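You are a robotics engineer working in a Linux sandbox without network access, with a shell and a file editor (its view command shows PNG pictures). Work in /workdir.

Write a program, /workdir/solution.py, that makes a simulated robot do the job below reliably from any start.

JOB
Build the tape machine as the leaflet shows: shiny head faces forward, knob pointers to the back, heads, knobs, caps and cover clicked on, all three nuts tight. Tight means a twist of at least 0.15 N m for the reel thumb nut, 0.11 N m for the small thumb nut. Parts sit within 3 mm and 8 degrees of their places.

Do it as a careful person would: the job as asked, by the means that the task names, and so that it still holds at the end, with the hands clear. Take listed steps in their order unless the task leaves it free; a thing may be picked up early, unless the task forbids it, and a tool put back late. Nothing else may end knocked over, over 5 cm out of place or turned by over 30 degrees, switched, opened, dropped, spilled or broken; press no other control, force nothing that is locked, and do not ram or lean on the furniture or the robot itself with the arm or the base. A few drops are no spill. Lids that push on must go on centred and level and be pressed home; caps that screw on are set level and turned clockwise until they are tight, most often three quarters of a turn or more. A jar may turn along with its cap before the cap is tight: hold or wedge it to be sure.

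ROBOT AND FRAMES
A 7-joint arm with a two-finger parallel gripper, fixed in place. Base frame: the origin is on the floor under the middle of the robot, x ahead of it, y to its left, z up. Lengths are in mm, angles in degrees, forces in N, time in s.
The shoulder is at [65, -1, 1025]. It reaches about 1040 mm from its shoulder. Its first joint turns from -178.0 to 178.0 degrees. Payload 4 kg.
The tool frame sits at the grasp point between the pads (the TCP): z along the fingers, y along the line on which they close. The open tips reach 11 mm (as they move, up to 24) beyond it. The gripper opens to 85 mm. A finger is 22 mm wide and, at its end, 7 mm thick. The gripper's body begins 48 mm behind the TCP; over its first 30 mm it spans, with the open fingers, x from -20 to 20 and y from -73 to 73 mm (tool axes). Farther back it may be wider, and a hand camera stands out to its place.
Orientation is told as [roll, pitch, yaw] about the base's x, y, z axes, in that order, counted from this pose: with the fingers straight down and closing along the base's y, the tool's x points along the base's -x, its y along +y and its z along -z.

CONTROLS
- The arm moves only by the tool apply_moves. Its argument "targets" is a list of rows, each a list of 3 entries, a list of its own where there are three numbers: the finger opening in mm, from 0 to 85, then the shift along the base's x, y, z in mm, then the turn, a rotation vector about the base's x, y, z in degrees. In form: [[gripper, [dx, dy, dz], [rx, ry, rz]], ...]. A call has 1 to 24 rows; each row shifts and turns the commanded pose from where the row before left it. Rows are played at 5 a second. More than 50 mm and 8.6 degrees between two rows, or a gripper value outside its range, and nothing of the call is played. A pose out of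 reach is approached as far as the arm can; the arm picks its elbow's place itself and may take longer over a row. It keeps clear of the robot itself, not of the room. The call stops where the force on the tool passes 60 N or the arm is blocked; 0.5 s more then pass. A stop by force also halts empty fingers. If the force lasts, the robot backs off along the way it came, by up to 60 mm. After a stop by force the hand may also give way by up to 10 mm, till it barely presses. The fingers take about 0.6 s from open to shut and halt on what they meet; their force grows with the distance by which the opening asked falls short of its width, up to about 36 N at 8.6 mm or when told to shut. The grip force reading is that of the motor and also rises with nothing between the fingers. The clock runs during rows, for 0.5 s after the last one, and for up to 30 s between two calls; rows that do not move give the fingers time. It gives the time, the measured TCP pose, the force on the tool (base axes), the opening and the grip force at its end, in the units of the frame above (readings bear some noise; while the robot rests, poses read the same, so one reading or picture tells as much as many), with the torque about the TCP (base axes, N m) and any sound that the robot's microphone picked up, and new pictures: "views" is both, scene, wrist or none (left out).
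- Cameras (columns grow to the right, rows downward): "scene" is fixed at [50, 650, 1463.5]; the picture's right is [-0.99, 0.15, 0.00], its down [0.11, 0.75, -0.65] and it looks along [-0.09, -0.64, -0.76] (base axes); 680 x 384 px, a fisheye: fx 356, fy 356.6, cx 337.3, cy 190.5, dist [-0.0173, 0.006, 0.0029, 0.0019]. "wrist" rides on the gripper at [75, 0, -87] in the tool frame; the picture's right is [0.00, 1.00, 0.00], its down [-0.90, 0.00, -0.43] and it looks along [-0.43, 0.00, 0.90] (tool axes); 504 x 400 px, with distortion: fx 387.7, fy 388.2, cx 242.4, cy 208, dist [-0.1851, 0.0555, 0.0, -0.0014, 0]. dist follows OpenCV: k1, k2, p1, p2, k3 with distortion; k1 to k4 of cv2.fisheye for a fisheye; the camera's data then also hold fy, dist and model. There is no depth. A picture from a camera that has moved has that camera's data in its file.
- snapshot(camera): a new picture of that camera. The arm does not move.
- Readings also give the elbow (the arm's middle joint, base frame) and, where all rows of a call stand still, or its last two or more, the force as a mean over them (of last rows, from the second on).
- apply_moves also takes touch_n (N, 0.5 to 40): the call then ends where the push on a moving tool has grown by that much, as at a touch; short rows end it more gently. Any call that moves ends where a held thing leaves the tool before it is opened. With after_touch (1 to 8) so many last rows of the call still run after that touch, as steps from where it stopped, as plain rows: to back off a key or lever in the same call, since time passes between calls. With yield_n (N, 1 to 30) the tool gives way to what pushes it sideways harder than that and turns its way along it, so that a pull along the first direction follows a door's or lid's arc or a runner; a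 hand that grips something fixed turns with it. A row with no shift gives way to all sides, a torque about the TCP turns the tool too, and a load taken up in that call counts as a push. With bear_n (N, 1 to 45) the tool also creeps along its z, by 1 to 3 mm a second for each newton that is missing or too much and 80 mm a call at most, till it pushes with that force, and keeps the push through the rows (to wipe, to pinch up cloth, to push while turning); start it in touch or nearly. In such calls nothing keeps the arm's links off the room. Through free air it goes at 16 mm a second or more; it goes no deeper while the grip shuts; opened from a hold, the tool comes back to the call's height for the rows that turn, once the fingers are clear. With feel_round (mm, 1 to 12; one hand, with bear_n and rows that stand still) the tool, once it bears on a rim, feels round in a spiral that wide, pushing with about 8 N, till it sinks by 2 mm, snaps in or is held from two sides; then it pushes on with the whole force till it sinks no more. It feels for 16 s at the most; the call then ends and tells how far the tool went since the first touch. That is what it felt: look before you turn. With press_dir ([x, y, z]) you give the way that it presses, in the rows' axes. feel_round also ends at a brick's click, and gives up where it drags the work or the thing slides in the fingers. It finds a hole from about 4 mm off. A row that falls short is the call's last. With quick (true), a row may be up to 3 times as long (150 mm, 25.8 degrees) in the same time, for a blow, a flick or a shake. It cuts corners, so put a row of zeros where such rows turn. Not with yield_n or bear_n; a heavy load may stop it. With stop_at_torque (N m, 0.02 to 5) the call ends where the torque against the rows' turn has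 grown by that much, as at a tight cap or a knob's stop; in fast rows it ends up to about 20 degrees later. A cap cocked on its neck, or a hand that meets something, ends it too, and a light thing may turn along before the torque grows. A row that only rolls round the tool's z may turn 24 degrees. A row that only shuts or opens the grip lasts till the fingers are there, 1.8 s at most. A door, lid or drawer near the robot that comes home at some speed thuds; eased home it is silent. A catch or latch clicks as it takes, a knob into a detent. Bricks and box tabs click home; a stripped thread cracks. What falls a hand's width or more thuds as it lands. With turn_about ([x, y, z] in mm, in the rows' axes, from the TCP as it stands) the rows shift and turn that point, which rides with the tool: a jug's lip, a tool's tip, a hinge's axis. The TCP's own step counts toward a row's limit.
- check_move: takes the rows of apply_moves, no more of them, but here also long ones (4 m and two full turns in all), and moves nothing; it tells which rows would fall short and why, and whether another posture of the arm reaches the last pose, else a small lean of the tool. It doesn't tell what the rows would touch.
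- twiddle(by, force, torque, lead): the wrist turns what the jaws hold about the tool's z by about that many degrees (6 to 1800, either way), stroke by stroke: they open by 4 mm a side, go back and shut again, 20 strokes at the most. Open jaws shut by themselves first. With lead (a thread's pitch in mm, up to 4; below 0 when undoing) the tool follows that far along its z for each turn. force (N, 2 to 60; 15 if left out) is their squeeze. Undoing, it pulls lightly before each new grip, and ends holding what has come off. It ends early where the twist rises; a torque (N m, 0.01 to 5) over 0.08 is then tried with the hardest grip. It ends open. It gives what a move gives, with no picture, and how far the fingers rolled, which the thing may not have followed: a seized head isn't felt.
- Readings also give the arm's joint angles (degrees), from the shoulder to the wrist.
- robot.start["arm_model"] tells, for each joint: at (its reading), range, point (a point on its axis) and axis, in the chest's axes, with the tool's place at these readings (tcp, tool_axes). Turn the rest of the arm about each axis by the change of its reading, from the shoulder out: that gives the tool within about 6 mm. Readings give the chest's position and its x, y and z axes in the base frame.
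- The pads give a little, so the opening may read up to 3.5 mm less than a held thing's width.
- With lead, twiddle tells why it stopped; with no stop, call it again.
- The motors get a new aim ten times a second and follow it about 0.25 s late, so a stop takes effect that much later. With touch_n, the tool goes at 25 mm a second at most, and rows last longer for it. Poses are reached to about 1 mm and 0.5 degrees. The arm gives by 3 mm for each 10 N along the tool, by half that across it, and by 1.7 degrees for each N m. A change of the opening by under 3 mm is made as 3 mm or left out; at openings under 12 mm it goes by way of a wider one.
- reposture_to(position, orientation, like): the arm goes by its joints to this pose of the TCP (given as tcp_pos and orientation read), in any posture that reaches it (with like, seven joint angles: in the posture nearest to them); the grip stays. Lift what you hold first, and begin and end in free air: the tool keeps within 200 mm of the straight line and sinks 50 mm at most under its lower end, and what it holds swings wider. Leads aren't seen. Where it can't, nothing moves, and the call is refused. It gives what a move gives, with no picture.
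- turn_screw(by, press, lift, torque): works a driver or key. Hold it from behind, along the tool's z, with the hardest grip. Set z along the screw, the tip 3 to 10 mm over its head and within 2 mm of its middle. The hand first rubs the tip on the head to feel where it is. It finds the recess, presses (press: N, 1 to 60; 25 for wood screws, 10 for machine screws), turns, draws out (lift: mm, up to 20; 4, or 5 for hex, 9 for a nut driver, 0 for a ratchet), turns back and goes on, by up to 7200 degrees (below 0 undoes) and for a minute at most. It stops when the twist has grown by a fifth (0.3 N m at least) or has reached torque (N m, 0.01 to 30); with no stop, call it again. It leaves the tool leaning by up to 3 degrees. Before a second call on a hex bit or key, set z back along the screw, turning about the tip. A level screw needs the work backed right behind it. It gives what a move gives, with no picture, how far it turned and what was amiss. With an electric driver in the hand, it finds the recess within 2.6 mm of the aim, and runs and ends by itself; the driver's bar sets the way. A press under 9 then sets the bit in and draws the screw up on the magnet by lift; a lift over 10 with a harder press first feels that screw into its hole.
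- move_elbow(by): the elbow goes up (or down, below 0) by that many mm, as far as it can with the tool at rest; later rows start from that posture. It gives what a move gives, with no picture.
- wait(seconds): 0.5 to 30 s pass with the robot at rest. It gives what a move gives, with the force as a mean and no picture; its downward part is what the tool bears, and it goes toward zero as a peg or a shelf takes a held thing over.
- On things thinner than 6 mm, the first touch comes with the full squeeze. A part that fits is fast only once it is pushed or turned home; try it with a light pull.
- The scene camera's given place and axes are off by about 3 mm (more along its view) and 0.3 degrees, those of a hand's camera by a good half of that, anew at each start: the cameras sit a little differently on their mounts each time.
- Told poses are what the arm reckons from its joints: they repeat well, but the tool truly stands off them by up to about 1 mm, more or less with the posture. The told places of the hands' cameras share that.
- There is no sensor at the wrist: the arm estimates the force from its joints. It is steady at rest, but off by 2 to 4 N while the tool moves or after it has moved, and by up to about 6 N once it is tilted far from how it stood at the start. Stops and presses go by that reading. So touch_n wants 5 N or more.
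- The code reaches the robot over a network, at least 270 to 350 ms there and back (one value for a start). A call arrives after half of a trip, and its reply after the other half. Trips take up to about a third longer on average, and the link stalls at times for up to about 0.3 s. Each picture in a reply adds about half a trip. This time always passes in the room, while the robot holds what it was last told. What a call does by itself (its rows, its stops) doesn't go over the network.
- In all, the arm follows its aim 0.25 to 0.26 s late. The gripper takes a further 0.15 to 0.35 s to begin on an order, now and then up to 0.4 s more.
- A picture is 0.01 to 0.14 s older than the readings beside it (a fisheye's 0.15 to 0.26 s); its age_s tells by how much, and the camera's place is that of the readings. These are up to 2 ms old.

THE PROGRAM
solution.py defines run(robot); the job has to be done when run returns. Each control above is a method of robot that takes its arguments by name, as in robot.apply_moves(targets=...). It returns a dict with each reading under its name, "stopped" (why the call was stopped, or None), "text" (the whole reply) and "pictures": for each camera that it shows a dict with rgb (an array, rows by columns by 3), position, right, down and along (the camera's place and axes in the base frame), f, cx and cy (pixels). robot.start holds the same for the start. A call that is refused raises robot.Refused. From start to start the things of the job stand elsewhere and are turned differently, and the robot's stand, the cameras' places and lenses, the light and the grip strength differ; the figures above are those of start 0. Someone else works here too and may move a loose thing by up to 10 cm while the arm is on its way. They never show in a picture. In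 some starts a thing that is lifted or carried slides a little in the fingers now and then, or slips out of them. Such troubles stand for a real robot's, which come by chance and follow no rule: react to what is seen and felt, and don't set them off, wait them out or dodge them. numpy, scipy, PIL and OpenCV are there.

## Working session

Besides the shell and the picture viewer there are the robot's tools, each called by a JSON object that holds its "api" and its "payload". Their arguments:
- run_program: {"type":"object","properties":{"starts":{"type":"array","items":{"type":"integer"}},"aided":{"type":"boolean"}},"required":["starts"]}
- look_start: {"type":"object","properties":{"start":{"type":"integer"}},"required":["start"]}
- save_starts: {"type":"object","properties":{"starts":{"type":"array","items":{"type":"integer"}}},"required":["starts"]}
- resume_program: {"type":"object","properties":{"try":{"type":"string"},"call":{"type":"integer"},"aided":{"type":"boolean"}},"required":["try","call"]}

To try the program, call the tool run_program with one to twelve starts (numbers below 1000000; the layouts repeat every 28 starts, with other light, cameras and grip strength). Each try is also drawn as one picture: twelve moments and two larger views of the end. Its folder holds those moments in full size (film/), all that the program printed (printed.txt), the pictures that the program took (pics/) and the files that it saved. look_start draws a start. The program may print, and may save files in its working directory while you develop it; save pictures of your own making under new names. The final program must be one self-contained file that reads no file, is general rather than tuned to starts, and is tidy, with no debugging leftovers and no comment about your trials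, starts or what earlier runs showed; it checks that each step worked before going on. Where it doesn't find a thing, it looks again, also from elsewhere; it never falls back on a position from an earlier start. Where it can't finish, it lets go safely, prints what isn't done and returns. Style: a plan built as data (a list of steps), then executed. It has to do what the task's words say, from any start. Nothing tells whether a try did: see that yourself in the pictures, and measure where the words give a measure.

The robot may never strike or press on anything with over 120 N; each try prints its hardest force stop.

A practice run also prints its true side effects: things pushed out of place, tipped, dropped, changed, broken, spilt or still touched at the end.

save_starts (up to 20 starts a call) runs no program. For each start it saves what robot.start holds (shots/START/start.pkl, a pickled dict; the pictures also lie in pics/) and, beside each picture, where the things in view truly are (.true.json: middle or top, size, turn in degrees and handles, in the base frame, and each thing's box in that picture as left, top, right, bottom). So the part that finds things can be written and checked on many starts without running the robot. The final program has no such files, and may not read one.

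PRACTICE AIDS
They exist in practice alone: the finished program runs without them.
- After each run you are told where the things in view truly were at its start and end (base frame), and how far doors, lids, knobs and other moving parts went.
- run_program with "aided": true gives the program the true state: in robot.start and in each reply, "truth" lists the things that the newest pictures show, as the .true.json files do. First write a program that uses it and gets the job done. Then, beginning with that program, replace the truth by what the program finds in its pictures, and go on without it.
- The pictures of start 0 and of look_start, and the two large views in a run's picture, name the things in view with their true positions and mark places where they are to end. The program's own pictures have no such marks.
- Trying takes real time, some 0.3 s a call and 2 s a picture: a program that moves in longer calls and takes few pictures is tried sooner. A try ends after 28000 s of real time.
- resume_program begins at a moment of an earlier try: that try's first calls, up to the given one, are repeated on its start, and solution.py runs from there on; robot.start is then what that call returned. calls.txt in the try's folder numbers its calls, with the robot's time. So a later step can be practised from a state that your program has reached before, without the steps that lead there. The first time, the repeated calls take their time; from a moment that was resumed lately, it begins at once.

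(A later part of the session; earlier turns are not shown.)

```bash
cd /workdir; cat tools/nt.sh tools/seg.sh; ls runs/027_start616035 | head; tools/seg.sh 027_start616035 200 420 2>&1 | cut -c1-200 | head -150
```

```text
#!/bin/bash
# notes of a run, one line per step
grep '^##' /workdir/runs/$1/calls.log | sed 's/## //' | tr '\n' ';' | sed 's/step /\n/g; s/  */ /g; s/\[ /[/g; s/ \]/]/g' | grep -E "${2:-.}" | sed "s/ 0\.\]/]/g; s/ -0\.\]/]/g" | cut -c1-${3:-420}; echo
#!/bin/bash
# seg.sh RUN from to : compact calls
awk -v a=$2 -v b=$3 '/^[0-9]/{n=$1} n>=a&&n<=b' /workdir/runs/$1/calls.log | sed 's/stopped in row [0-9]*: the force on the tool changed by as much.*/TOUCH/; s/d: \[0,0,0\],//; s/ mv / /; s/; the commanded pose.*//' | cut -c1-${4:-215}
calls.log
calls.txt
film
film.png
pics
printed.txt
replies.pkl
solution.py
state.pkl
200 t670.4 {d: [-0.3,-0.6,-3.4],g: 27.0,n: 3} -> [140.3,-618.8,766.0] [0.2,0.0,158.2] F[1.5,3.0,-0.6] w26.7 ff0.1 PIC 
## low record head [0.13 0.22 0.  ] 0.66
201 t672.5 {g: 0.0,n: 3} -> [140.2,-618.9,766.2] [0.2,0.0,158.2] F[1.4,2.9,-0.6] w18.9 ff32.0 PIC 
## closed 18.9 19
## gauge [0.12 0.18 0.  ] 0.34 0.65
202 t674.3 {d: [0.0,0.0,36.0],g: 0.0,n: 3} -> [139.8,-618.8,801.9] [0.2,0.0,158.2] F[0.3,2.4,-1.0] w18.9 ff31.9 
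203 t678.0 {d: [225.9,235.5,70.8],g: 0.0,n: 14} -> [365.9,-383.1,872.6] [-0.1,0.1,-133.9] F[-0.8,1.4,0.0] w18.9 ff31.8 PIC 
## gauge [-0.45 -0.2  -0.  ] 0.4 0.66
## deck [ 0.11 -0.23  0.  ] 119 0.73
204 t679.3 {d: [-0.3,-0.9,-24.9],g: 0.0,n: 1} -> [365.6,-384.3,848.5] [0.0,0.1,-133.4] F[-0.7,3.0,-0.2] w18.9 ff31.8 
205 t680.8 {d: [0.0,0.3,-10.8],g: 0.0,n: 3} -> [365.7,-384.2,837.0] [-0.1,-0.4,-133.4] F[0.5,1.8,-0.1] w18.9 ff32.0 
206 t682.8 {touch_n: 6,d: [-0.1,0.2,-16.8],g: 0.0,n: 7} -> [365.7,-383.6,829.6] [-0.1,-0.1,-133.5] F[0.0,2.0,-3.4] w18.9 ff31.3 TOUCH
207 t684.5 {bear_n: 10,g: 0.0,n: 4} -> [365.8,-383.5,828.2] [-0.1,-0.2,-133.5] F[-2.6,5.5,10.6] w18.9 ff31.6 
## at [-0.38 -0.25  4.01] 0.22
208 t686.6 {bear_n: 16,press_dir: [-0.19317502620956783,0.24331923834273378,-0.950515206349296],g: 0.0,n: 6} -> [365.6,-383.6,824.5] [0.2,-0.2,-133.5] F[-1.8,5.7,19.3] w18.9 ff31.7 heard: snap
## in grip True [0.17 0.19 0.29]
209 t688.8 {bear_n: 2,press_dir: [-0.19305003863366355,0.24338480951562083,-0.9505238119482257],g: 0.0,n: 6} -> [365.6,-383.7,824.4] [0.1,-0.2,-133.5] F[-1.0,4.5,3.5] w18.9 ff31.9 
210 t691.1 {g: 26.9,n: 3} -> [365.6,-383.7,824.5] [0.1,-0.2,-133.5] F[0.1,2.8,-1.1] w26.7 ff0.1 
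211 t692.2 {d: [0.0,0.0,43.3],g: 26.9,n: 1} -> [365.5,-384.5,865.1] [0.2,0.3,-133.5] F[1.4,2.1,-1.7] w26.7 ff0.2 
212 t694.1 {g: 0.0,n: 3} -> [365.6,-384.7,865.3] [0.1,0.3,-133.5] F[1.5,1.9,-1.2] w0.0 ff25.8 
213 t695.4 {d: [-1.7,2.6,-11.5],g: 0.0,n: 2} -> [364.2,-381.4,853.1] [-0.2,-0.1,-133.5] F[-0.7,2.0,-1.6] w0.0 ff26.5 
214 t698.1 {touch_n: 6,d: [-0.3,-0.7,-15.3],g: 0.0,n: 8} -> [364.1,-381.9,842.0] [-0.2,-0.1,-133.6] F[-0.2,1.3,0.4] w0.0 ff25.3 TOUCH
## touch 0.19
215 t700.2 {bear_n: 6,press_dir: [-0.1921849899352643,0.24241536448740078,-0.9509467496679417],g: 0.0,n: 6} -> [364.2,-381.8,841.9] [0.0,-0.1,-133.6] F[-0.4,1.8,6.8] w0.0 ff22.4 
## press 0.09 True
216 t701.3 {d: [0.0,0.0,24.0],g: 0.0,n: 1} -> [363.1,-380.9,861.7] [-0.2,-0.1,-133.6] F[0.6,3.2,-0.1] w0.0 ff25.2 
217 t702.8 {d: [0.8,-1.2,14.8],g: 27.0,n: 3} -> [364.3,-382.2,876.5] [0.2,0.0,-133.5] F[0.5,1.5,-1.4] w26.7 ff0.1 PIC 
## result [-0.06  0.01  0.  ] 0.19 0.73
## step 2, playback head
218 t708.1 {d: [-103.1,181.4,-48.4],g: 33.2,n: 19} -> [260.5,-200.7,827.9] [-12.1,0.0,120.5] F[-1.2,1.9,-1.2] w32.7 ff0.0 PIC 
## hover playback head [ 261.9 -199.7  740. ] True 0.45 False 12.0
219 t710.3 {d: [-7.4,-5.7,-15.3],g: 33.2,n: 1} -> [253.5,-206.5,812.6] [-12.1,0.1,121.3] F[-1.6,2.3,-1.4] w32.7 ff0.1 
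220 t712.9 {touch_n: 10,d: [7.1,4.7,-41.1],g: 33.2,n: 5} -> [259.6,-202.1,771.1] [-12.0,0.1,121.3] F[-1.1,2.4,-1.5] w32.7 ff0.0 
221 t714.3 {d: [1.5,0.6,-2.5],g: 33.2,n: 3} -> [262.0,-201.3,769.4] [-12.0,0.1,121.8] F[-0.2,1.8,-2.1] w32.7 ff0.1 PIC 
## low playback head [-0.06 -0.06  0.  ] 0.53
222 t715.8 {d: [-1.0,-0.2,-0.8],g: 33.2,n: 2} -> [261.2,-202.3,768.1] [-11.9,-0.4,121.3] F[0.8,1.2,-1.7] w32.7 ff0.0 
223 t717.0 {d: [-0.2,0.8,0.5],g: 33.2,n: 2} -> [260.4,-201.4,768.2] [-12.0,0.1,120.8] F[-0.3,2.3,-1.0] w32.7 ff0.1 
224 t719.0 {g: 0.0,n: 3} -> [260.4,-201.5,768.3] [-12.0,0.1,120.8] F[-0.8,2.3,-0.7] w18.9 ff31.7 PIC 
## closed 18.9 19
225 t720.6 {d: [0.0,0.0,36.0],g: 0.0,n: 3} -> [260.4,-201.2,804.7] [-12.0,0.1,120.8] F[-0.6,1.7,-2.3] w18.9 ff31.8 
## put down [ 429.3  -114.94  768.46] 180.73 12.0 0.0
226 t723.8 {d: [169.8,86.7,18.8],g: 0.0,n: 12} -> [430.2,-113.9,823.0] [-12.0,0.1,163.6] F[-1.1,1.8,-2.0] w18.9 ff31.6 PIC 
227 t725.8 {d: [0.1,-0.6,-36.5],g: 0.0,n: 1} -> [430.7,-114.6,786.6] [-12.0,0.1,163.6] F[-0.2,1.7,-0.6] w18.9 ff32.0 
228 t729.4 {touch_n: 6,d: [-0.4,0.1,-22.1],g: 0.0,n: 12} -> [430.4,-115.0,768.2] [-12.0,0.1,163.6] F[1.0,3.0,0.0] w18.9 ff31.4 TOUCH
229 t731.3 {g: 26.9,n: 3} -> [430.4,-115.0,768.3] [-12.0,0.1,163.1] F[1.0,2.5,-0.5] w26.7 ff0.0 
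230 t732.3 {d: [0.0,0.0,45.0],g: 26.9,n: 1} -> [430.5,-114.9,813.6] [-11.9,0.3,163.1] F[0.6,2.4,-2.2] w26.7 ff0.2 
231 t734.9 {d: [0.5,5.4,11.7],g: 27.0,n: 8} -> [430.5,-109.2,825.3] [-0.1,-0.5,163.7] F[0.2,2.1,-1.2] w26.7 ff0.1 PIC 
## hover playback head [ 427.19 -111.16  740.  ] True 0.54 True 0.0
232 t736.8 {d: [-1.6,0.9,-14.5],g: 27.0,n: 1} -> [429.0,-109.0,809.9] [0.1,0.0,162.7] F[0.3,2.0,-1.3] w26.7 ff0.0 
233 t739.3 {touch_n: 10,d: [-0.1,0.7,-41.1],g: 27.0,n: 5} -> [429.5,-108.0,769.4] [0.2,0.0,162.7] F[0.5,3.2,-2.1] w26.7 ff0.2 
234 t740.9 {d: [-0.6,-0.3,-3.6],g: 27.0,n: 3} -> [428.3,-108.8,765.9] [-0.3,0.3,162.7] F[0.0,2.2,-0.7] w26.7 ff0.0 PIC 
## low playback head [-0.34  0.18  0.  ] 0.67
235 t743.0 {g: 0.0,n: 3} -> [428.3,-108.7,766.0] [-0.3,0.2,162.7] F[0.0,2.1,-0.7] w18.9 ff32.1 PIC 
## closed 18.9 19
## gauge [-0.08 -0.53 -0.  ] 0.26 0.71
236 t744.6 {d: [0.0,0.0,36.0],g: 0.0,n: 3} -> [428.3,-108.3,802.5] [-0.3,0.3,162.6] F[0.1,2.1,-1.9] w18.9 ff31.8 
237 t749.6 {d: [-39.6,-250.3,70.0],g: 0.0,n: 20} -> [388.9,-358.8,872.0] [0.0,-0.4,46.6] F[0.5,1.6,-0.4] w18.9 ff32.0 PIC 
## gauge [-0.28  0.26  0.  ] 0.12 0.76
## deck [-0.01 -0.47  0.  ] 123 0.73
238 t750.9 {d: [0.2,-0.2,-24.5],g: 0.0,n: 1} -> [388.9,-358.7,847.5] [0.0,0.2,46.2] F[0.2,2.6,-0.4] w18.9 ff31.7 
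239 t752.4 {d: [0.2,-0.3,-10.0],g: 0.0,n: 3} -> [389.3,-359.2,837.5] [0.2,0.1,45.6] F[-1.1,1.8,-0.7] w18.9 ff32.2 
240 t754.5 {touch_n: 6,d: [-0.2,0.2,-17.5],g: 0.0,n: 8} -> [389.2,-359.5,830.2] [-0.1,-0.1,46.0] F[-0.6,2.5,-0.7] w18.9 ff31.9 TOUCH
241 t756.1 {bear_n: 10,g: 0.0,n: 4} -> [389.0,-359.5,828.8] [-0.2,-0.2,46.0] F[-2.3,4.6,9.3] w18.9 ff31.6 
## at [-0.32 -0.37  4.79] 0.28
242 t758.2 {bear_n: 16,press_dir: [-0.2080110637162944,0.228259741946469,-0.9511198071631917],g: 0.0,n: 6} -> [389.1,-359.1,824.0] [-0.5,-0.1,46.0] F[-1.6,2.5,13.6] w18.9 ff31.7 heard: snap
## in grip True [-0.01 -0.3  -0.02]
243 t760.2 {bear_n: 2,press_dir: [-0.2080837670598345,0.22801629576472615,-0.9511622967464182],g: 0.0,n: 6} -> [389.2,-359.2,824.0] [-0.2,-0.1,46.0] F[-0.5,2.9,2.7] w18.9 ff31.9 
244 t762.1 {g: 26.9,n: 3} -> [389.2,-359.2,822.3] [-0.2,-0.1,46.0] F[-0.2,2.7,-0.8] w26.7 ff0.0 
245 t763.3 {d: [0.0,0.0,45.5],g: 26.9,n: 1} -> [389.7,-358.5,868.2] [-0.1,-0.1,46.0] F[-0.2,0.6,-0.7] w26.7 ff0.0 
246 t765.2 {g: 0.0,n: 3} -> [389.5,-358.5,867.8] [0.0,-0.1,46.0] F[-0.3,0.6,-0.7] w0.0 ff25.8 
247 t766.5 {d: [-2.3,0.8,-14.0],g: 0.0,n: 2} -> [387.2,-358.4,853.9] [0.1,-0.1,45.9] F[-0.4,0.7,1.7] w0.0 ff25.7 
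248 t769.4 {touch_n: 6,d: [0.0,0.7,-16.1],g: 0.0,n: 9} -> [387.0,-356.9,841.9] [0.1,-0.1,46.0] F[-1.2,2.2,1.6] w0.0 ff26.5 TOUCH
## touch 0.09
249 t771.5 {bear_n: 6,press_dir: [-0.20687491966470298,0.22675583683143224,-0.9517271447618795],g: 0.0,n: 6} -> [386.9,-357.0,841.9] [-0.2,-0.1,46.0] F[-1.0,2.2,6.0] w0.0 ff22.0 
## press 0.09 True
250 t772.6 {d: [0.0,0.0,24.0],g: 0.0,n: 1} -> [386.4,-356.4,862.5] [0.0,-0.1,46.0] F[-0.5,2.7,-1.4] w0.0 ff25.5 
251 t774.1 {d: [0.8,-1.3,14.0],g: 27.0,n: 3} -> [386.9,-358.1,876.6] [0.0,0.4,46.0] F[-1.5,1.7,-0.4] w26.7 ff0.0 PIC 
## result [-0.28  0.08  0.  ] 0.8 0.73
## step 3, speed knob
252 t779.5 {d: [106.6,-126.4,-49.9],g: 30.0,n: 19} -> [493.8,-484.6,826.5] [0.1,-0.3,151.5] F[-1.0,2.1,-0.6] w30.0 ff0.0 PIC 
## hover speed knob [ 491.86 -485.38  740.  ] True 0.29 True 0.0
253 t781.8 {d: [-1.0,-0.3,-15.8],g: 30.0,n: 1} -> [492.6,-484.8,811.4] [-0.2,0.3,154.4] F[-1.2,3.0,-0.7] w30.0 ff0.1 
254 t784.4 {touch_n: 10,d: [0.2,-0.1,-42.7],g: 30.0,n: 5} -> [493.0,-484.5,767.6] [0.1,-0.1,154.3] F[-0.8,2.4,-1.2] w30.0 ff0.0 
255 t785.9 {d: [-0.2,-0.4,-1.9],g: 30.0,n: 3} -> [492.4,-485.1,766.1] [0.1,-0.1,154.3] F[-0.3,2.3,-1.3] w30.0 ff0.0 PIC 
## low speed knob [0.46 0.11 0.  ] 0.58
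256 t787.4 {d: [0.9,0.3,-0.4],g: 30.0,n: 2} -> [493.6,-485.1,766.0] [0.1,-0.1,153.3] F[0.4,3.4,-1.2] w30.0 ff0.0 
257 t789.2 {g: 0.0,n: 3} -> [493.6,-485.1,766.1] [0.1,-0.1,153.3] F[0.5,3.3,-1.1] w21.6 ff31.7 PIC 
## closed 21.6 22
## gauge [ 0.06 -0.26  0.  ] 0.08 0.52
258 t791.0 {d: [0.0,0.0,36.0],g: 0.0,n: 3} -> [493.3,-484.8,801.9] [0.1,-0.1,153.3] F[0.7,2.5,-0.8] w21.6 ff31.9 
259 t795.2 {d: [-115.1,334.1,71.2],g: 0.0,n: 17} -> [378.1,-150.4,872.8] [0.0,0.1,46.3] F[0.3,1.0,-0.5] w21.3 ff32.0 
260 t796.7 {d: [0.1,-0.3,-39.7],g: 0.0,n: 3} -> [378.8,-151.4,833.4] [0.0,0.1,46.4] F[1.1,3.1,-2.0] w21.3 ff31.8 
261 t798.6 {g: 33.3,n: 3} -> [378.7,-151.3,833.4] [0.0,0.1,46.4] F[1.0,3.1,-1.9] w33.2 ff0.0 
## TROUBLE DROPPED
262 t800.5 {d: [0.0,0.0,40.0],g: 33.3,n: 5} -> [378.4,-151.8,873.8] [0.0,0.1,46.4] F[-0.3,1.6,-1.0] w33.2 ff0.1 
263 t801.6 {d: [0.0,0.0,21.2],g: 33.3,n: 1} -> [378.2,-151.7,895.0] [-0.1,0.1,46.4] F[-0.6,3.0,-1.6] w33.2 ff0.0 
264 t803.4 {d: [-19.1,-27.3,23.5],g: 85.0,n: 4} -> [359.8,-179.0,917.9] [0.1,5.0,53.9] F[-0.6,3.2,0.2] w85.3 ff0.0 PIC 
265 t806.9 {d: [41.1,1.1,0.6],g: 85.0,n: 12} -> [400.6,-177.9,919.7] [-0.1,4.8,129.0] F[0.3,1.8,-1.7] w85.3 ff0.1 PIC 
266 t810.6 {d: [8.6,43.2,-1.2],g: 85.0,n: 13} -> [409.1,-134.8,918.3] [-0.1,5.2,-150.8] F[-0.2,2.6,0.7] w85.3 ff0.1 PIC 
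267 t814.0 {d: [-38.1,16.8,0.2],g: 85.0,n: 12} -> [371.1,-117.8,918.2] [0.0,5.0,-76.2] F[0.5,1.7,-1.3] w85.3 ff0.0 PIC 
## guesses [([389.0, -134.0, 750.0], np.float64(1.67))]
268 t819.5 {d: [17.7,-7.4,-101.5],g: 85.0,n: 6} -> [389.0,-125.0,816.4] [0.0,-8.1,-85.4] F[-0.3,1.7,-0.5] w85.3 ff0.1 PIC 
269 t823.8 {d: [7.9,-5.4,0.3],g: 85.0,n: 16} -> [396.8,-129.5,816.9] [0.1,-7.9,-160.4] F[0.4,1.5,-0.5] w85.3 ff0.1 PIC 
270 t828.1 {d: [10.2,-34.5,41.5],g: 85.0,n: 16} -> [407.1,-164.5,858.0] [-0.2,-8.1,119.6] F[-0.9,3.1,-2.1] w85.3 ff0.1 PIC 
271 t832.1 {d: [-23.3,25.9,-41.3],g: 85.0,n: 15} -> [383.5,-138.9,817.1] [-0.1,-7.8,44.4] F[-0.7,2.5,-0.5] w85.3 ff0.1 PIC 
## examined [ 388.24 -133.51  749.36] 1.98 1.39 TRUE [ 1.8  0.5 -0.4] 0
272 t848.5 {d: [5.4,5.6,77.9],g: 30.0,n: 24} -> [387.8,-132.3,894.5] [0.1,-0.6,-146.3] F[0.0,2.3,-1.2] w29.7 ff0.0 
273 t850.3 {d: [0.2,0.3,-68.3],g: 30.0,n: 5} -> [387.6,-131.6,826.6] [0.1,0.0,-139.0] F[0.3,2.8,0.0] w29.7 ff0.1 PIC 
## hover speed knob [ 388.39 -133.9   740.  ] True 0.28 True 0.0
274 t852.9 {d: [1.7,-1.8,-15.9],g: 30.0,n: 2} -> [390.2,-133.4,809.8] [0.1,-0.1,-130.0] F[-0.1,3.4,-0.7] w29.7 ff0.2 
275 t855.4 {touch_n: 10,d: [-0.9,-0.0,-41.1],g: 30.0,n: 5} -> [389.3,-133.8,769.5] [0.1,-0.1,-130.1] F[1.6,1.5,-2.1] w29.7 ff0.0 
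276 t856.9 {d: [0.0,0.4,-3.8],g: 30.0,n: 3} -> [389.0,-133.2,765.8] [-0.4,0.0,-130.6] F[1.5,1.4,-1.4] w29.7 ff0.0 PIC 
## low speed knob [0.51 0.13 0.  ] 0.53
277 t858.4 {d: [0.8,-0.1,-0.1],g: 30.0,n: 2} -> [390.6,-133.3,766.0] [0.2,-0.1,-129.1] F[0.7,2.4,-1.6] w29.7 ff0.0 
278 t859.7 {d: [-0.8,-0.0,-0.3],g: 30.0,n: 2} -> [388.8,-133.2,764.7] [0.1,-0.1,-129.1] F[0.5,2.7,-0.7] w29.7 ff0.0 
279 t861.0 {d: [1.0,-0.1,1.0],g: 30.0,n: 2} -> [390.4,-133.3,765.9] [0.2,0.5,-129.1] F[-0.3,1.2,-0.9] w29.7 ff0.1 
280 t863.1 {g: 0.0,n: 3} -> [390.3,-133.2,765.8] [0.2,0.4,-129.1] F[-0.1,1.4,-0.9] w21.9 ff31.7 PIC 
## closed 21.9 22
## gauge [ 0.18 -0.02  0.  ] 0.87 0.55
281 t864.9 {d: [0.0,0.0,36.0],g: 0.0,n: 3} -> [390.0,-133.1,802.3] [0.2,0.5,-129.1] F[0.2,1.9,-0.6] w21.9 ff31.7 
282 t868.7 {d: [-80.0,-359.8,74.0],g: 0.0,n: 15} -> [310.1,-493.9,876.2] [-0.3,-0.1,177.3] F[0.6,2.3,0.2] w21.9 ff31.6 PIC 
## gauge [-0.1  -0.21 -0.  ] 1.55 0.59
## deck [-0.07 -0.15  0.  ] 70 0.71
283 t870.1 {d: [-0.3,0.6,-24.9],g: 0.0,n: 1} -> [309.8,-493.0,851.4] [0.1,0.0,175.6] F[-0.9,2.0,-0.7] w21.9 ff31.9 
284 t871.5 {d: [0.0,-0.3,-10.1],g: 0.0,n: 3} -> [310.2,-492.5,840.4] [0.2,-0.1,175.6] F[0.1,2.3,-0.7] w21.9 ff31.6 
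285 t874.1 {touch_n: 6,d: [-0.4,-0.8,-19.1],g: 0.0,n: 8} -> [309.9,-493.2,826.7] [0.2,0.0,176.1] F[-1.6,1.9,0.0] w21.9 ff31.2 TOUCH
286 t875.7 {bear_n: 10,g: 0.0,n: 4} -> [309.8,-493.4,826.5] [0.0,0.1,176.1] F[-2.7,4.6,10.0] w21.9 ff32.2 
## at [-0.05  0.13  1.2 ] 0.1
287 tNone snapshot {camera: wrist} -> None None FNone wNone ffNone PIC taken
## gauge [0.4  0.49 0.  ] 0.42 0.58
288 t877.6 {d: [0.0,-0.0,0.0],g: 0.0,n: 2} -> [309.9,-493.4,826.5] [-0.1,-0.1,175.2] F[-3.3,3.4,8.8] w21.9 ff31.8 
289 t879.7 {bear_n: 16,press_dir: [-0.15246586903828802,0.30246493510053096,-0.9408874118687268],g: 0.0,n: 6} -> [309.9,-493.3,826.3] [0.3,0.1,175.2] F[-4.1,4.8,19.4] w21.9 ff31.9 
## in grip False [-0.65 -0.2   1.  ]
290 t881.8 {bear_n: 2,press_dir: [-0.15249048857779654,0.30245252367978964,-0.9408874118687267],g: 0.0,n: 6} -> [310.0,-493.5,826.6] [-0.3,-0.2,175.2] F[-2.8,2.7,2.9] w21.9 ff31.7 
291 t884.0 {g: 29.9,n: 3} -> [309.9,-493.2,826.8] [-0.3,-0.2,175.2] F[-0.9,0.9,-0.7] w30.0 ff0.0 
292 t885.1 {d: [0.0,0.0,40.5],g: 29.9,n: 1} -> [310.6,-494.8,865.5] [0.1,0.3,175.2] F[-0.6,3.0,-0.8] w30.0 ff0.0 
293 t887.0 {g: 0.0,n: 3} -> [310.7,-494.8,865.1] [0.1,0.2,175.2] F[-0.4,2.7,-0.8] w0.0 ff25.6 
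294 t888.3 {d: [-1.5,1.8,-11.8],g: 0.0,n: 2} -> [309.8,-492.8,853.1] [0.1,0.2,175.2] F[-1.3,3.3,-0.9] w0.0 ff25.5 
295 t891.0 {touch_n: 6,d: [-0.6,-0.2,-15.8],g: 0.0,n: 8} -> [308.4,-493.1,842.7] [-0.2,-0.2,175.2] F[-0.5,0.4,-0.7] w0.0 ff21.9 TOUCH
## touch 1.39
296 t893.1 {bear_n: 24,press_dir: [-0.15180572305625353,0.30279679759590733,-0.9408874118687268],g: 0.0,n: 6} -> [308.0,-492.3,841.2] [0.9,0.5,175.2] F[-1.0,0.8,24.7] w0.0 ff22.3 heard: snap
297 t895.2 {bear_n: 6,press_dir: [-0.15180625149739335,0.30279653266389783,-0.9408874118687268],g: 0.0,n: 6} -> [308.2,-492.6,841.4] [0.2,0.1,175.2] F[-1.3,1.6,7.3] w0.0 ff22.3 
## press 0.09 True
298 t896.3 {d: [0.0,0.0,24.0],g: 0.0,n: 1} -> [307.6,-491.0,860.1] [0.0,-0.1,175.3] F[0.1,1.7,0.7] w0.0 ff25.8 
299 t897.8 {d: [1.6,-2.0,18.4],g: 30.0,n: 3} -> [308.9,-492.6,877.7] [-0.1,-0.1,175.2] F[0.0,2.6,-0.3] w30.0 ff0.1 PIC 
## result [-0.54  0.36  0.  ] 3.27 0.63
## step 3, level knob
300 t902.5 {d: [-193.1,-308.2,-48.8],g: 30.0,n: 16} -> [115.9,-800.6,829.1] [-0.1,18.2,102.2] F[-0.7,0.4,0.0] w30.0 ff0.1 PIC 
## hover level knob [ 116.07 -809.5   740.  ] True 0.25 False 18.0
301 t904.8 {d: [1.4,-1.1,-16.2],g: 30.0,n: 2} -> [117.6,-801.5,812.7] [0.0,17.8,87.9] F[0.5,2.1,0.5] w30.0 ff0.0 
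```

```bash
cd /workdir && tools/seg.sh 027_start616001 380 475 2>&1 | cut -c1-220 | head -100
```

```text
380 t1318.2 {d: [0.0,0.0,24.0],g: 0.0,n: 1} -> [453.2,561.6,874.4] [-0.1,-0.2,-142.9] F[-1.3,-0.2,-0.3] w0.0 ff27.9 
381 t1319.6 {d: [0.7,1.7,16.6],g: 30.2,n: 3} -> [453.9,563.6,890.9] [-0.1,0.2,-142.9] F[-0.8,-0.3,-0.2] w30.0 ff0.0 PIC 
## result [ 0.25 -0.2   0.  ] 0.0 0.67
## step 5, left roller cap
382 t1323.6 {d: [-67.2,-268.6,-64.3],g: 26.0,n: 12} -> [385.9,294.6,826.8] [0.1,12.1,-150.1] F[0.0,-0.8,-0.8] w25.9 ff0.1 PIC 
## hover roller cap [391.61 297.49 740.  ] True 0.28 False 12.0
383 t1325.3 {d: [1.0,0.2,-14.2],g: 26.0,n: 1} -> [387.5,294.6,812.3] [0.1,11.7,-149.6] F[0.6,1.2,-1.3] w25.9 ff0.1 
384 t1327.8 {touch_n: 10,d: [-0.6,0.2,-41.7],g: 26.0,n: 5} -> [386.8,295.0,770.8] [0.1,12.1,-150.1] F[1.1,-0.4,0.6] w25.9 ff0.0 
385 t1329.2 {d: [0.1,-0.2,-3.2],g: 26.0,n: 3} -> [386.6,294.8,767.6] [0.1,12.1,-150.1] F[0.6,-0.1,0.8] w25.9 ff0.1 PIC 
## low roller cap [0.45 0.23 0.  ] 0.47
386 t1331.2 {g: 0.0,n: 3} -> [386.6,294.9,767.7] [0.1,12.1,-150.1] F[0.7,-0.2,0.8] w17.6 ff35.6 PIC 
## closed 17.6 18
387 t1332.8 {d: [0.0,0.0,36.0],g: 0.0,n: 3} -> [387.4,295.0,804.5] [0.1,12.1,-150.1] F[0.4,0.3,-3.1] w17.6 ff35.4 
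## put down [564.87 217.79 767.71] 180.0 12.0 0.0
388 t1335.8 {d: [176.8,-77.9,18.2],g: 0.0,n: 11} -> [563.8,217.0,822.3] [-0.1,11.9,-156.4] F[0.7,0.2,-0.7] w17.6 ff35.6 PIC 
389 t1337.3 {d: [0.4,0.1,-36.6],g: 0.0,n: 1} -> [564.2,217.0,785.8] [-0.1,12.0,-156.9] F[-1.0,-0.6,0.0] w17.6 ff35.8 
390 t1340.8 {touch_n: 6,d: [-0.0,0.1,-22.1],g: 0.0,n: 12} -> [564.2,216.9,767.9] [-0.1,11.9,-156.9] F[-0.3,0.1,0.1] w17.6 ff35.3 TOUCH
391 t1343.0 {g: 25.6,n: 3} -> [564.2,216.9,767.9] [-0.1,11.9,-156.9] F[-0.1,0.1,-0.5] w25.6 ff0.1 
392 t1344.0 {d: [0.0,0.0,45.0],g: 25.6,n: 1} -> [564.3,216.7,812.9] [-0.1,11.9,-156.9] F[-0.4,0.3,-0.5] w25.6 ff0.2 
393 t1346.8 {d: [5.0,2.6,12.0],g: 26.0,n: 9} -> [569.4,219.6,824.6] [-0.2,0.1,-176.5] F[0.4,1.1,-0.3] w25.6 ff0.1 PIC 
## hover roller cap [569.67 219.64 740.  ] True 0.23 True 0.0
394 t1348.4 {d: [-0.4,-1.4,-13.7],g: 26.0,n: 1} -> [569.3,218.3,810.5] [0.5,0.0,-176.4] F[0.8,0.5,-0.4] w25.6 ff0.1 
395 t1350.8 {touch_n: 10,d: [-0.3,-0.1,-41.6],g: 26.0,n: 5} -> [568.6,218.4,769.3] [-0.2,0.1,-177.0] F[-0.8,1.6,-0.3] w25.6 ff0.0 
396 t1352.2 {d: [0.4,-0.2,-3.4],g: 26.0,n: 3} -> [569.1,217.4,766.3] [0.0,-0.2,-176.6] F[-0.4,1.0,-0.6] w25.6 ff0.0 PIC 
## low roller cap [-0.08  0.89  0.  ] 0.51
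397 t1353.7 {d: [-0.2,1.7,-0.4],g: 26.0,n: 2} -> [568.5,219.8,765.0] [0.0,-0.3,-176.6] F[-1.2,0.5,-0.9] w25.6 ff0.1 
398 t1354.9 {d: [0.4,-0.7,0.9],g: 26.0,n: 2} -> [569.3,218.9,766.4] [-0.3,0.2,-176.6] F[-0.5,0.8,-0.7] w25.6 ff0.2 
399 t1356.7 {g: 0.0,n: 3} -> [569.2,219.0,766.3] [0.1,0.5,-176.6] F[-1.0,0.0,-0.6] w17.6 ff35.8 PIC 
## closed 17.6 18
## gauge [-0.01  0.32 -0.  ] 0.0 0.42
400 t1358.3 {d: [0.0,0.0,36.0],g: 0.0,n: 3} -> [569.1,218.8,803.0] [0.2,0.5,-176.6] F[-0.6,0.8,-2.7] w17.6 ff35.8 
401 t1361.1 {d: [-0.9,159.8,90.3],g: 0.0,n: 9} -> [568.3,378.7,893.2] [-0.1,-0.2,173.5] F[-0.2,0.2,-0.3] w17.6 ff35.5 PIC 
## gauge [-0.16 -0.04 -0.  ] 0.0 0.69
## deck [0.19 0.26 0.  ] 98 0.74
402 t1362.5 {d: [-0.1,0.2,-24.9],g: 0.0,n: 1} -> [567.9,378.2,867.5] [-0.1,-0.1,174.1] F[-0.5,0.1,-0.9] w17.6 ff35.8 
403 t1363.9 {d: [0.3,0.7,-9.2],g: 0.0,n: 3} -> [568.4,378.8,858.3] [-0.1,-0.2,173.5] F[-0.9,0.2,-0.5] w17.6 ff35.4 
404 t1366.1 {touch_n: 6,d: [-0.2,0.1,-17.0],g: 0.0,n: 7} -> [568.5,379.4,846.3] [-0.1,0.3,173.9] F[-2.4,-0.5,5.0] w17.6 ff35.4 
405 t1367.7 {bear_n: 10,g: 0.0,n: 4} -> [568.4,379.5,846.2] [-0.1,0.3,173.9] F[-4.2,-2.0,10.6] w17.6 ff35.5 
## at [-0.25 -0.68  0.91] 0.32
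406 t1369.7 {bear_n: 16,press_dir: [-0.27138182356316576,-0.20268888481241298,-0.9408874118687268],g: 0.0,n: 6} -> [568.3,379.4,846.1] [-0.5,0.7,173.9] F[-3.1,-1.3,17.8] w17.6 ff36.3 
407 t1371.7 {bear_n: 24,press_dir: [-0.27138829398932696,-0.2026802212168999,-0.9408874118687268],g: 0.0,n: 6} -> [567.7,378.9,844.6] [-0.9,1.1,173.8] F[-2.7,0.1,26.3] w17.6 ff36.2 heard: snap
## in grip True [-0.08  0.37 -0.69]
408 t1373.7 {bear_n: 2,press_dir: [-0.27140157753701394,-0.20266243336491607,-0.9408874118687268],g: 0.0,n: 6} -> [568.2,379.2,844.6] [0.2,0.2,173.8] F[-4.9,-1.6,4.4] w17.6 ff36.0 
409 t1376.0 {g: 25.6,n: 3} -> [568.1,379.2,844.5] [0.1,0.3,173.8] F[-0.7,1.3,-0.3] w25.6 ff0.1 
410 t1377.0 {d: [0.0,0.0,36.3],g: 25.6,n: 1} -> [569.4,380.6,879.2] [0.1,0.3,173.8] F[-1.0,0.6,-0.8] w25.6 ff0.0 
411 t1378.8 {g: 0.0,n: 3} -> [569.6,380.9,879.1] [0.0,0.4,173.8] F[-1.3,0.9,-1.1] w0.0 ff29.2 
412 t1380.0 {d: [-1.8,-2.3,-12.3],g: 0.0,n: 2} -> [567.9,378.3,867.0] [0.0,-0.3,173.8] F[1.5,-0.7,-0.2] w0.0 ff29.1 
413 t1382.8 {touch_n: 6,d: [-0.1,0.3,-16.2],g: 0.0,n: 9} -> [567.6,378.0,854.8] [0.0,-0.4,173.8] F[-0.6,1.4,1.0] w0.0 ff26.1 TOUCH
## touch 0.0
414 t1384.8 {bear_n: 6,press_dir: [-0.27161286098262216,-0.20237917861233562,-0.9408874118687268],g: 0.0,n: 6} -> [567.6,378.0,854.7] [-0.4,0.0,173.8] F[-0.4,1.0,5.9] w0.0 ff26.0 
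## press -0.1 True
415 t1385.8 {d: [0.0,0.0,24.0],g: 0.0,n: 1} -> [566.3,376.8,872.8] [-0.1,-0.2,173.8] F[-0.3,-0.6,-0.3] w0.0 ff28.5 
416 t1387.2 {d: [1.5,1.8,16.2],g: 26.0,n: 3} -> [567.9,378.7,890.4] [0.2,0.2,173.8] F[-1.5,-0.4,-2.1] w25.9 ff0.1 PIC 
## result [-0.22  0.38  0.  ] 0.0 0.51
## step 5, right roller cap
417 t1391.7 {d: [-220.5,316.1,-63.8],g: 26.0,n: 15} -> [347.5,695.1,826.1] [-0.2,11.9,-149.8] F[0.8,-0.2,-0.9] w25.9 ff0.1 PIC 
## hover roller cap [354.04 699.94 740.  ] True 0.24 False 12.0
418 t1393.8 {d: [1.7,1.6,-13.5],g: 26.0,n: 1} -> [349.3,696.6,813.3] [-0.2,12.0,-149.9] F[1.1,0.3,-0.7] w25.9 ff0.1 
419 t1396.3 {touch_n: 10,d: [-0.1,0.1,-42.7],g: 26.0,n: 5} -> [349.5,696.9,770.6] [0.3,12.1,-150.2] F[0.3,-0.5,-1.2] w25.9 ff0.2 
420 t1397.8 {d: [-0.3,-0.2,-3.0],g: 26.0,n: 3} -> [349.2,696.3,767.1] [0.0,11.9,-149.9] F[-1.3,0.3,-1.2] w25.9 ff0.0 PIC 
## low roller cap [0.06 0.13 0.  ] 0.44
421 t1399.9 {g: 0.0,n: 3} -> [349.2,696.4,767.5] [0.0,11.9,-149.9] F[-1.3,0.3,-1.1] w17.6 ff35.8 PIC 
## closed 17.6 18
422 t1401.4 {d: [0.0,0.0,36.0],g: 0.0,n: 3} -> [349.0,696.1,802.8] [0.0,11.9,-149.9] F[1.0,0.2,-2.4] w17.6 ff36.0 
## put down [176.52 596.04 767.49] 149.75 12.0 0.0
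423 t1404.7 {d: [-173.2,-100.8,19.7],g: 0.0,n: 12} -> [175.6,595.0,822.2] [-0.1,12.1,-131.3] F[0.5,-0.2,-0.9] w17.6 ff35.6 PIC 
424 t1406.2 {d: [0.2,0.3,-36.7],g: 0.0,n: 1} -> [176.5,595.5,785.6] [0.1,11.8,-131.4] F[-0.4,0.5,0.0] w17.6 ff36.2 
425 t1409.4 {touch_n: 6,d: [-0.7,-0.2,-22.1],g: 0.0,n: 12} -> [175.2,596.6,767.4] [0.0,12.0,-131.4] F[0.5,-1.5,4.6] w17.6 ff35.9 
426 t1411.7 {g: 25.6,n: 3} -> [175.2,596.5,767.4] [0.0,11.9,-131.4] F[0.7,0.1,-1.1] w25.6 ff0.0 
427 t1412.7 {d: [0.0,0.0,45.0],g: 25.6,n: 1} -> [174.5,595.5,809.3] [0.0,11.9,-131.4] F[0.9,0.7,-2.4] w25.6 ff0.0 
428 t1415.2 {d: [4.8,3.8,15.6],g: 26.0,n: 8} -> [180.1,598.9,824.7] [-0.1,0.1,-131.2] F[-0.6,1.6,-0.6] w25.6 ff0.0 PIC 
## hover roller cap [178.96 600.75 740.  ] True 0.26 True 0.0
429 t1416.8 {d: [-1.8,1.0,-13.8],g: 26.0,n: 1} -> [177.2,600.4,810.9] [-0.1,0.2,-131.2] F[0.0,0.1,-1.3] w25.6 ff0.0 
430 t1419.4 {touch_n: 10,d: [1.1,-0.5,-42.0],g: 26.0,n: 5} -> [179.1,599.9,769.3] [-0.1,0.2,-131.2] F[0.2,1.1,-0.1] w25.6 ff0.0 
431 t1420.8 {d: [-0.8,0.0,-3.4],g: 26.0,n: 3} -> [177.8,600.2,765.8] [0.1,-0.2,-131.6] F[0.0,1.2,-1.5] w25.6 ff0.0 PIC 
## low roller cap [0.22 0.34 0.  ] 0.47
432 t1422.8 {g: 0.0,n: 3} -> [177.9,600.2,766.0] [0.1,-0.2,-131.6] F[-0.2,1.3,-1.4] w17.6 ff35.6 PIC 
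## closed 17.6 18
## gauge [ 0.16 -0.11  0.  ] 0.0 0.4
433 t1424.4 {d: [0.0,0.0,36.0],g: 0.0,n: 3} -> [177.7,599.4,801.9] [0.1,-0.2,-131.6] F[-0.9,0.5,-1.7] w17.6 ff35.6 
434 t1426.8 {d: [132.3,-165.1,70.7],g: 0.0,n: 8} -> [310.6,434.8,873.1] [-0.2,-34.9,-136.2] F[-0.2,0.9,-1.2] w17.6 ff36.3 
435 t1428.2 {d: [-0.6,-0.5,-40.5],g: 0.0,n: 3} -> [309.2,434.3,832.3] [0.4,-35.2,-136.4] F[-0.3,1.4,-0.2] w17.6 ff36.3 
436 t1430.1 {g: 29.6,n: 3} -> [309.2,434.3,832.5] [0.4,-35.2,-136.4] F[-0.3,1.3,-0.2] w29.5 ff0.0 heard: thud
## TROUBLE DROPPED
437 t1431.7 {d: [-0.2,0.2,40.0],g: 29.6,n: 4} -> [309.9,434.1,873.0] [0.3,-35.1,-136.4] F[-1.9,0.4,-1.3] w29.5 ff0.1 heard: thud
438 t1432.7 {d: [0.0,0.0,22.0],g: 29.6,n: 1} -> [310.1,434.2,894.1] [0.3,-35.1,-136.4] F[-0.2,-0.1,-1.8] w29.5 ff0.1 
439 t1438.7 {d: [0.6,-42.2,24.4],g: 85.0,n: 23} -> [310.5,391.9,919.3] [0.2,4.7,110.8] F[-0.4,0.7,0.6] w85.2 ff0.1 PIC 
440 t1442.1 {d: [22.2,35.6,-0.8],g: 85.0,n: 12} -> [332.0,428.6,918.1] [0.1,5.2,-174.3] F[-0.7,-0.5,-0.1] w85.2 ff0.0 PIC 
441 t1445.5 {d: [-30.7,29.7,0.4],g: 85.0,n: 12} -> [301.0,458.3,918.4] [-0.3,4.9,-94.5] F[-0.5,-1.1,-1.3] w85.2 ff0.0 PIC 
442 t1448.9 {d: [-34.7,-22.8,0.1],g: 85.0,n: 12} -> [267.0,435.5,918.5] [0.1,4.9,-19.6] F[-0.1,-0.3,-0.5] w85.2 ff0.0 PIC 
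## guesses [([457.0, 488.0, 806.0], np.float64(0.16))]
443 t1452.8 {d: [182.4,52.2,-47.2],g: 85.0,n: 8} -> [449.8,487.5,870.6] [-0.1,-7.9,-7.2] F[0.1,0.9,-0.8] w85.2 ff0.1 PIC 
444 t1456.6 {d: [5.4,6.1,0.7],g: 85.0,n: 14} -> [454.1,493.3,871.3] [-0.1,-8.0,-82.3] F[-0.5,0.4,-1.5] w85.2 ff0.1 PIC 
445 t1460.6 {d: [8.6,-4.3,-0.0],g: 85.0,n: 15} -> [462.4,489.1,871.4] [0.2,-7.9,-162.2] F[0.5,-0.5,-1.5] w85.2 ff0.0 PIC 
446 t1464.4 {d: [-2.6,-8.0,-0.1],g: 85.0,n: 14} -> [459.9,481.4,871.3] [-0.2,-7.9,122.8] F[0.5,1.0,-0.4] w85.2 ff0.0 PIC 
## examined [451.52 509.43 806.83] 98.31 -0.15
447 t1476.1 {d: [12.2,-63.1,156.7],g: 85.0,n: 7} -> [472.1,418.1,1028.4] [0.1,11.9,118.4] F[-0.2,-1.3,-1.0] w85.2 ff0.1 PIC 
448 t1479.5 {d: [11.8,26.8,-0.4],g: 85.0,n: 12} -> [483.8,445.1,1028.5] [0.2,12.0,-166.5] F[0.0,-0.3,-0.4] w85.2 ff0.1 PIC 
449 t1483.1 {d: [-24.6,18.1,-0.5],g: 85.0,n: 13} -> [459.2,463.1,1027.9] [-0.2,12.4,-86.3] F[0.3,0.7,-0.9] w85.2 ff0.0 PIC 
450 t1486.5 {d: [-21.9,-19.0,0.1],g: 85.0,n: 12} -> [437.6,444.7,1028.4] [0.1,11.8,-11.5] F[0.3,-0.5,-0.2] w85.2 ff0.1 PIC 
```

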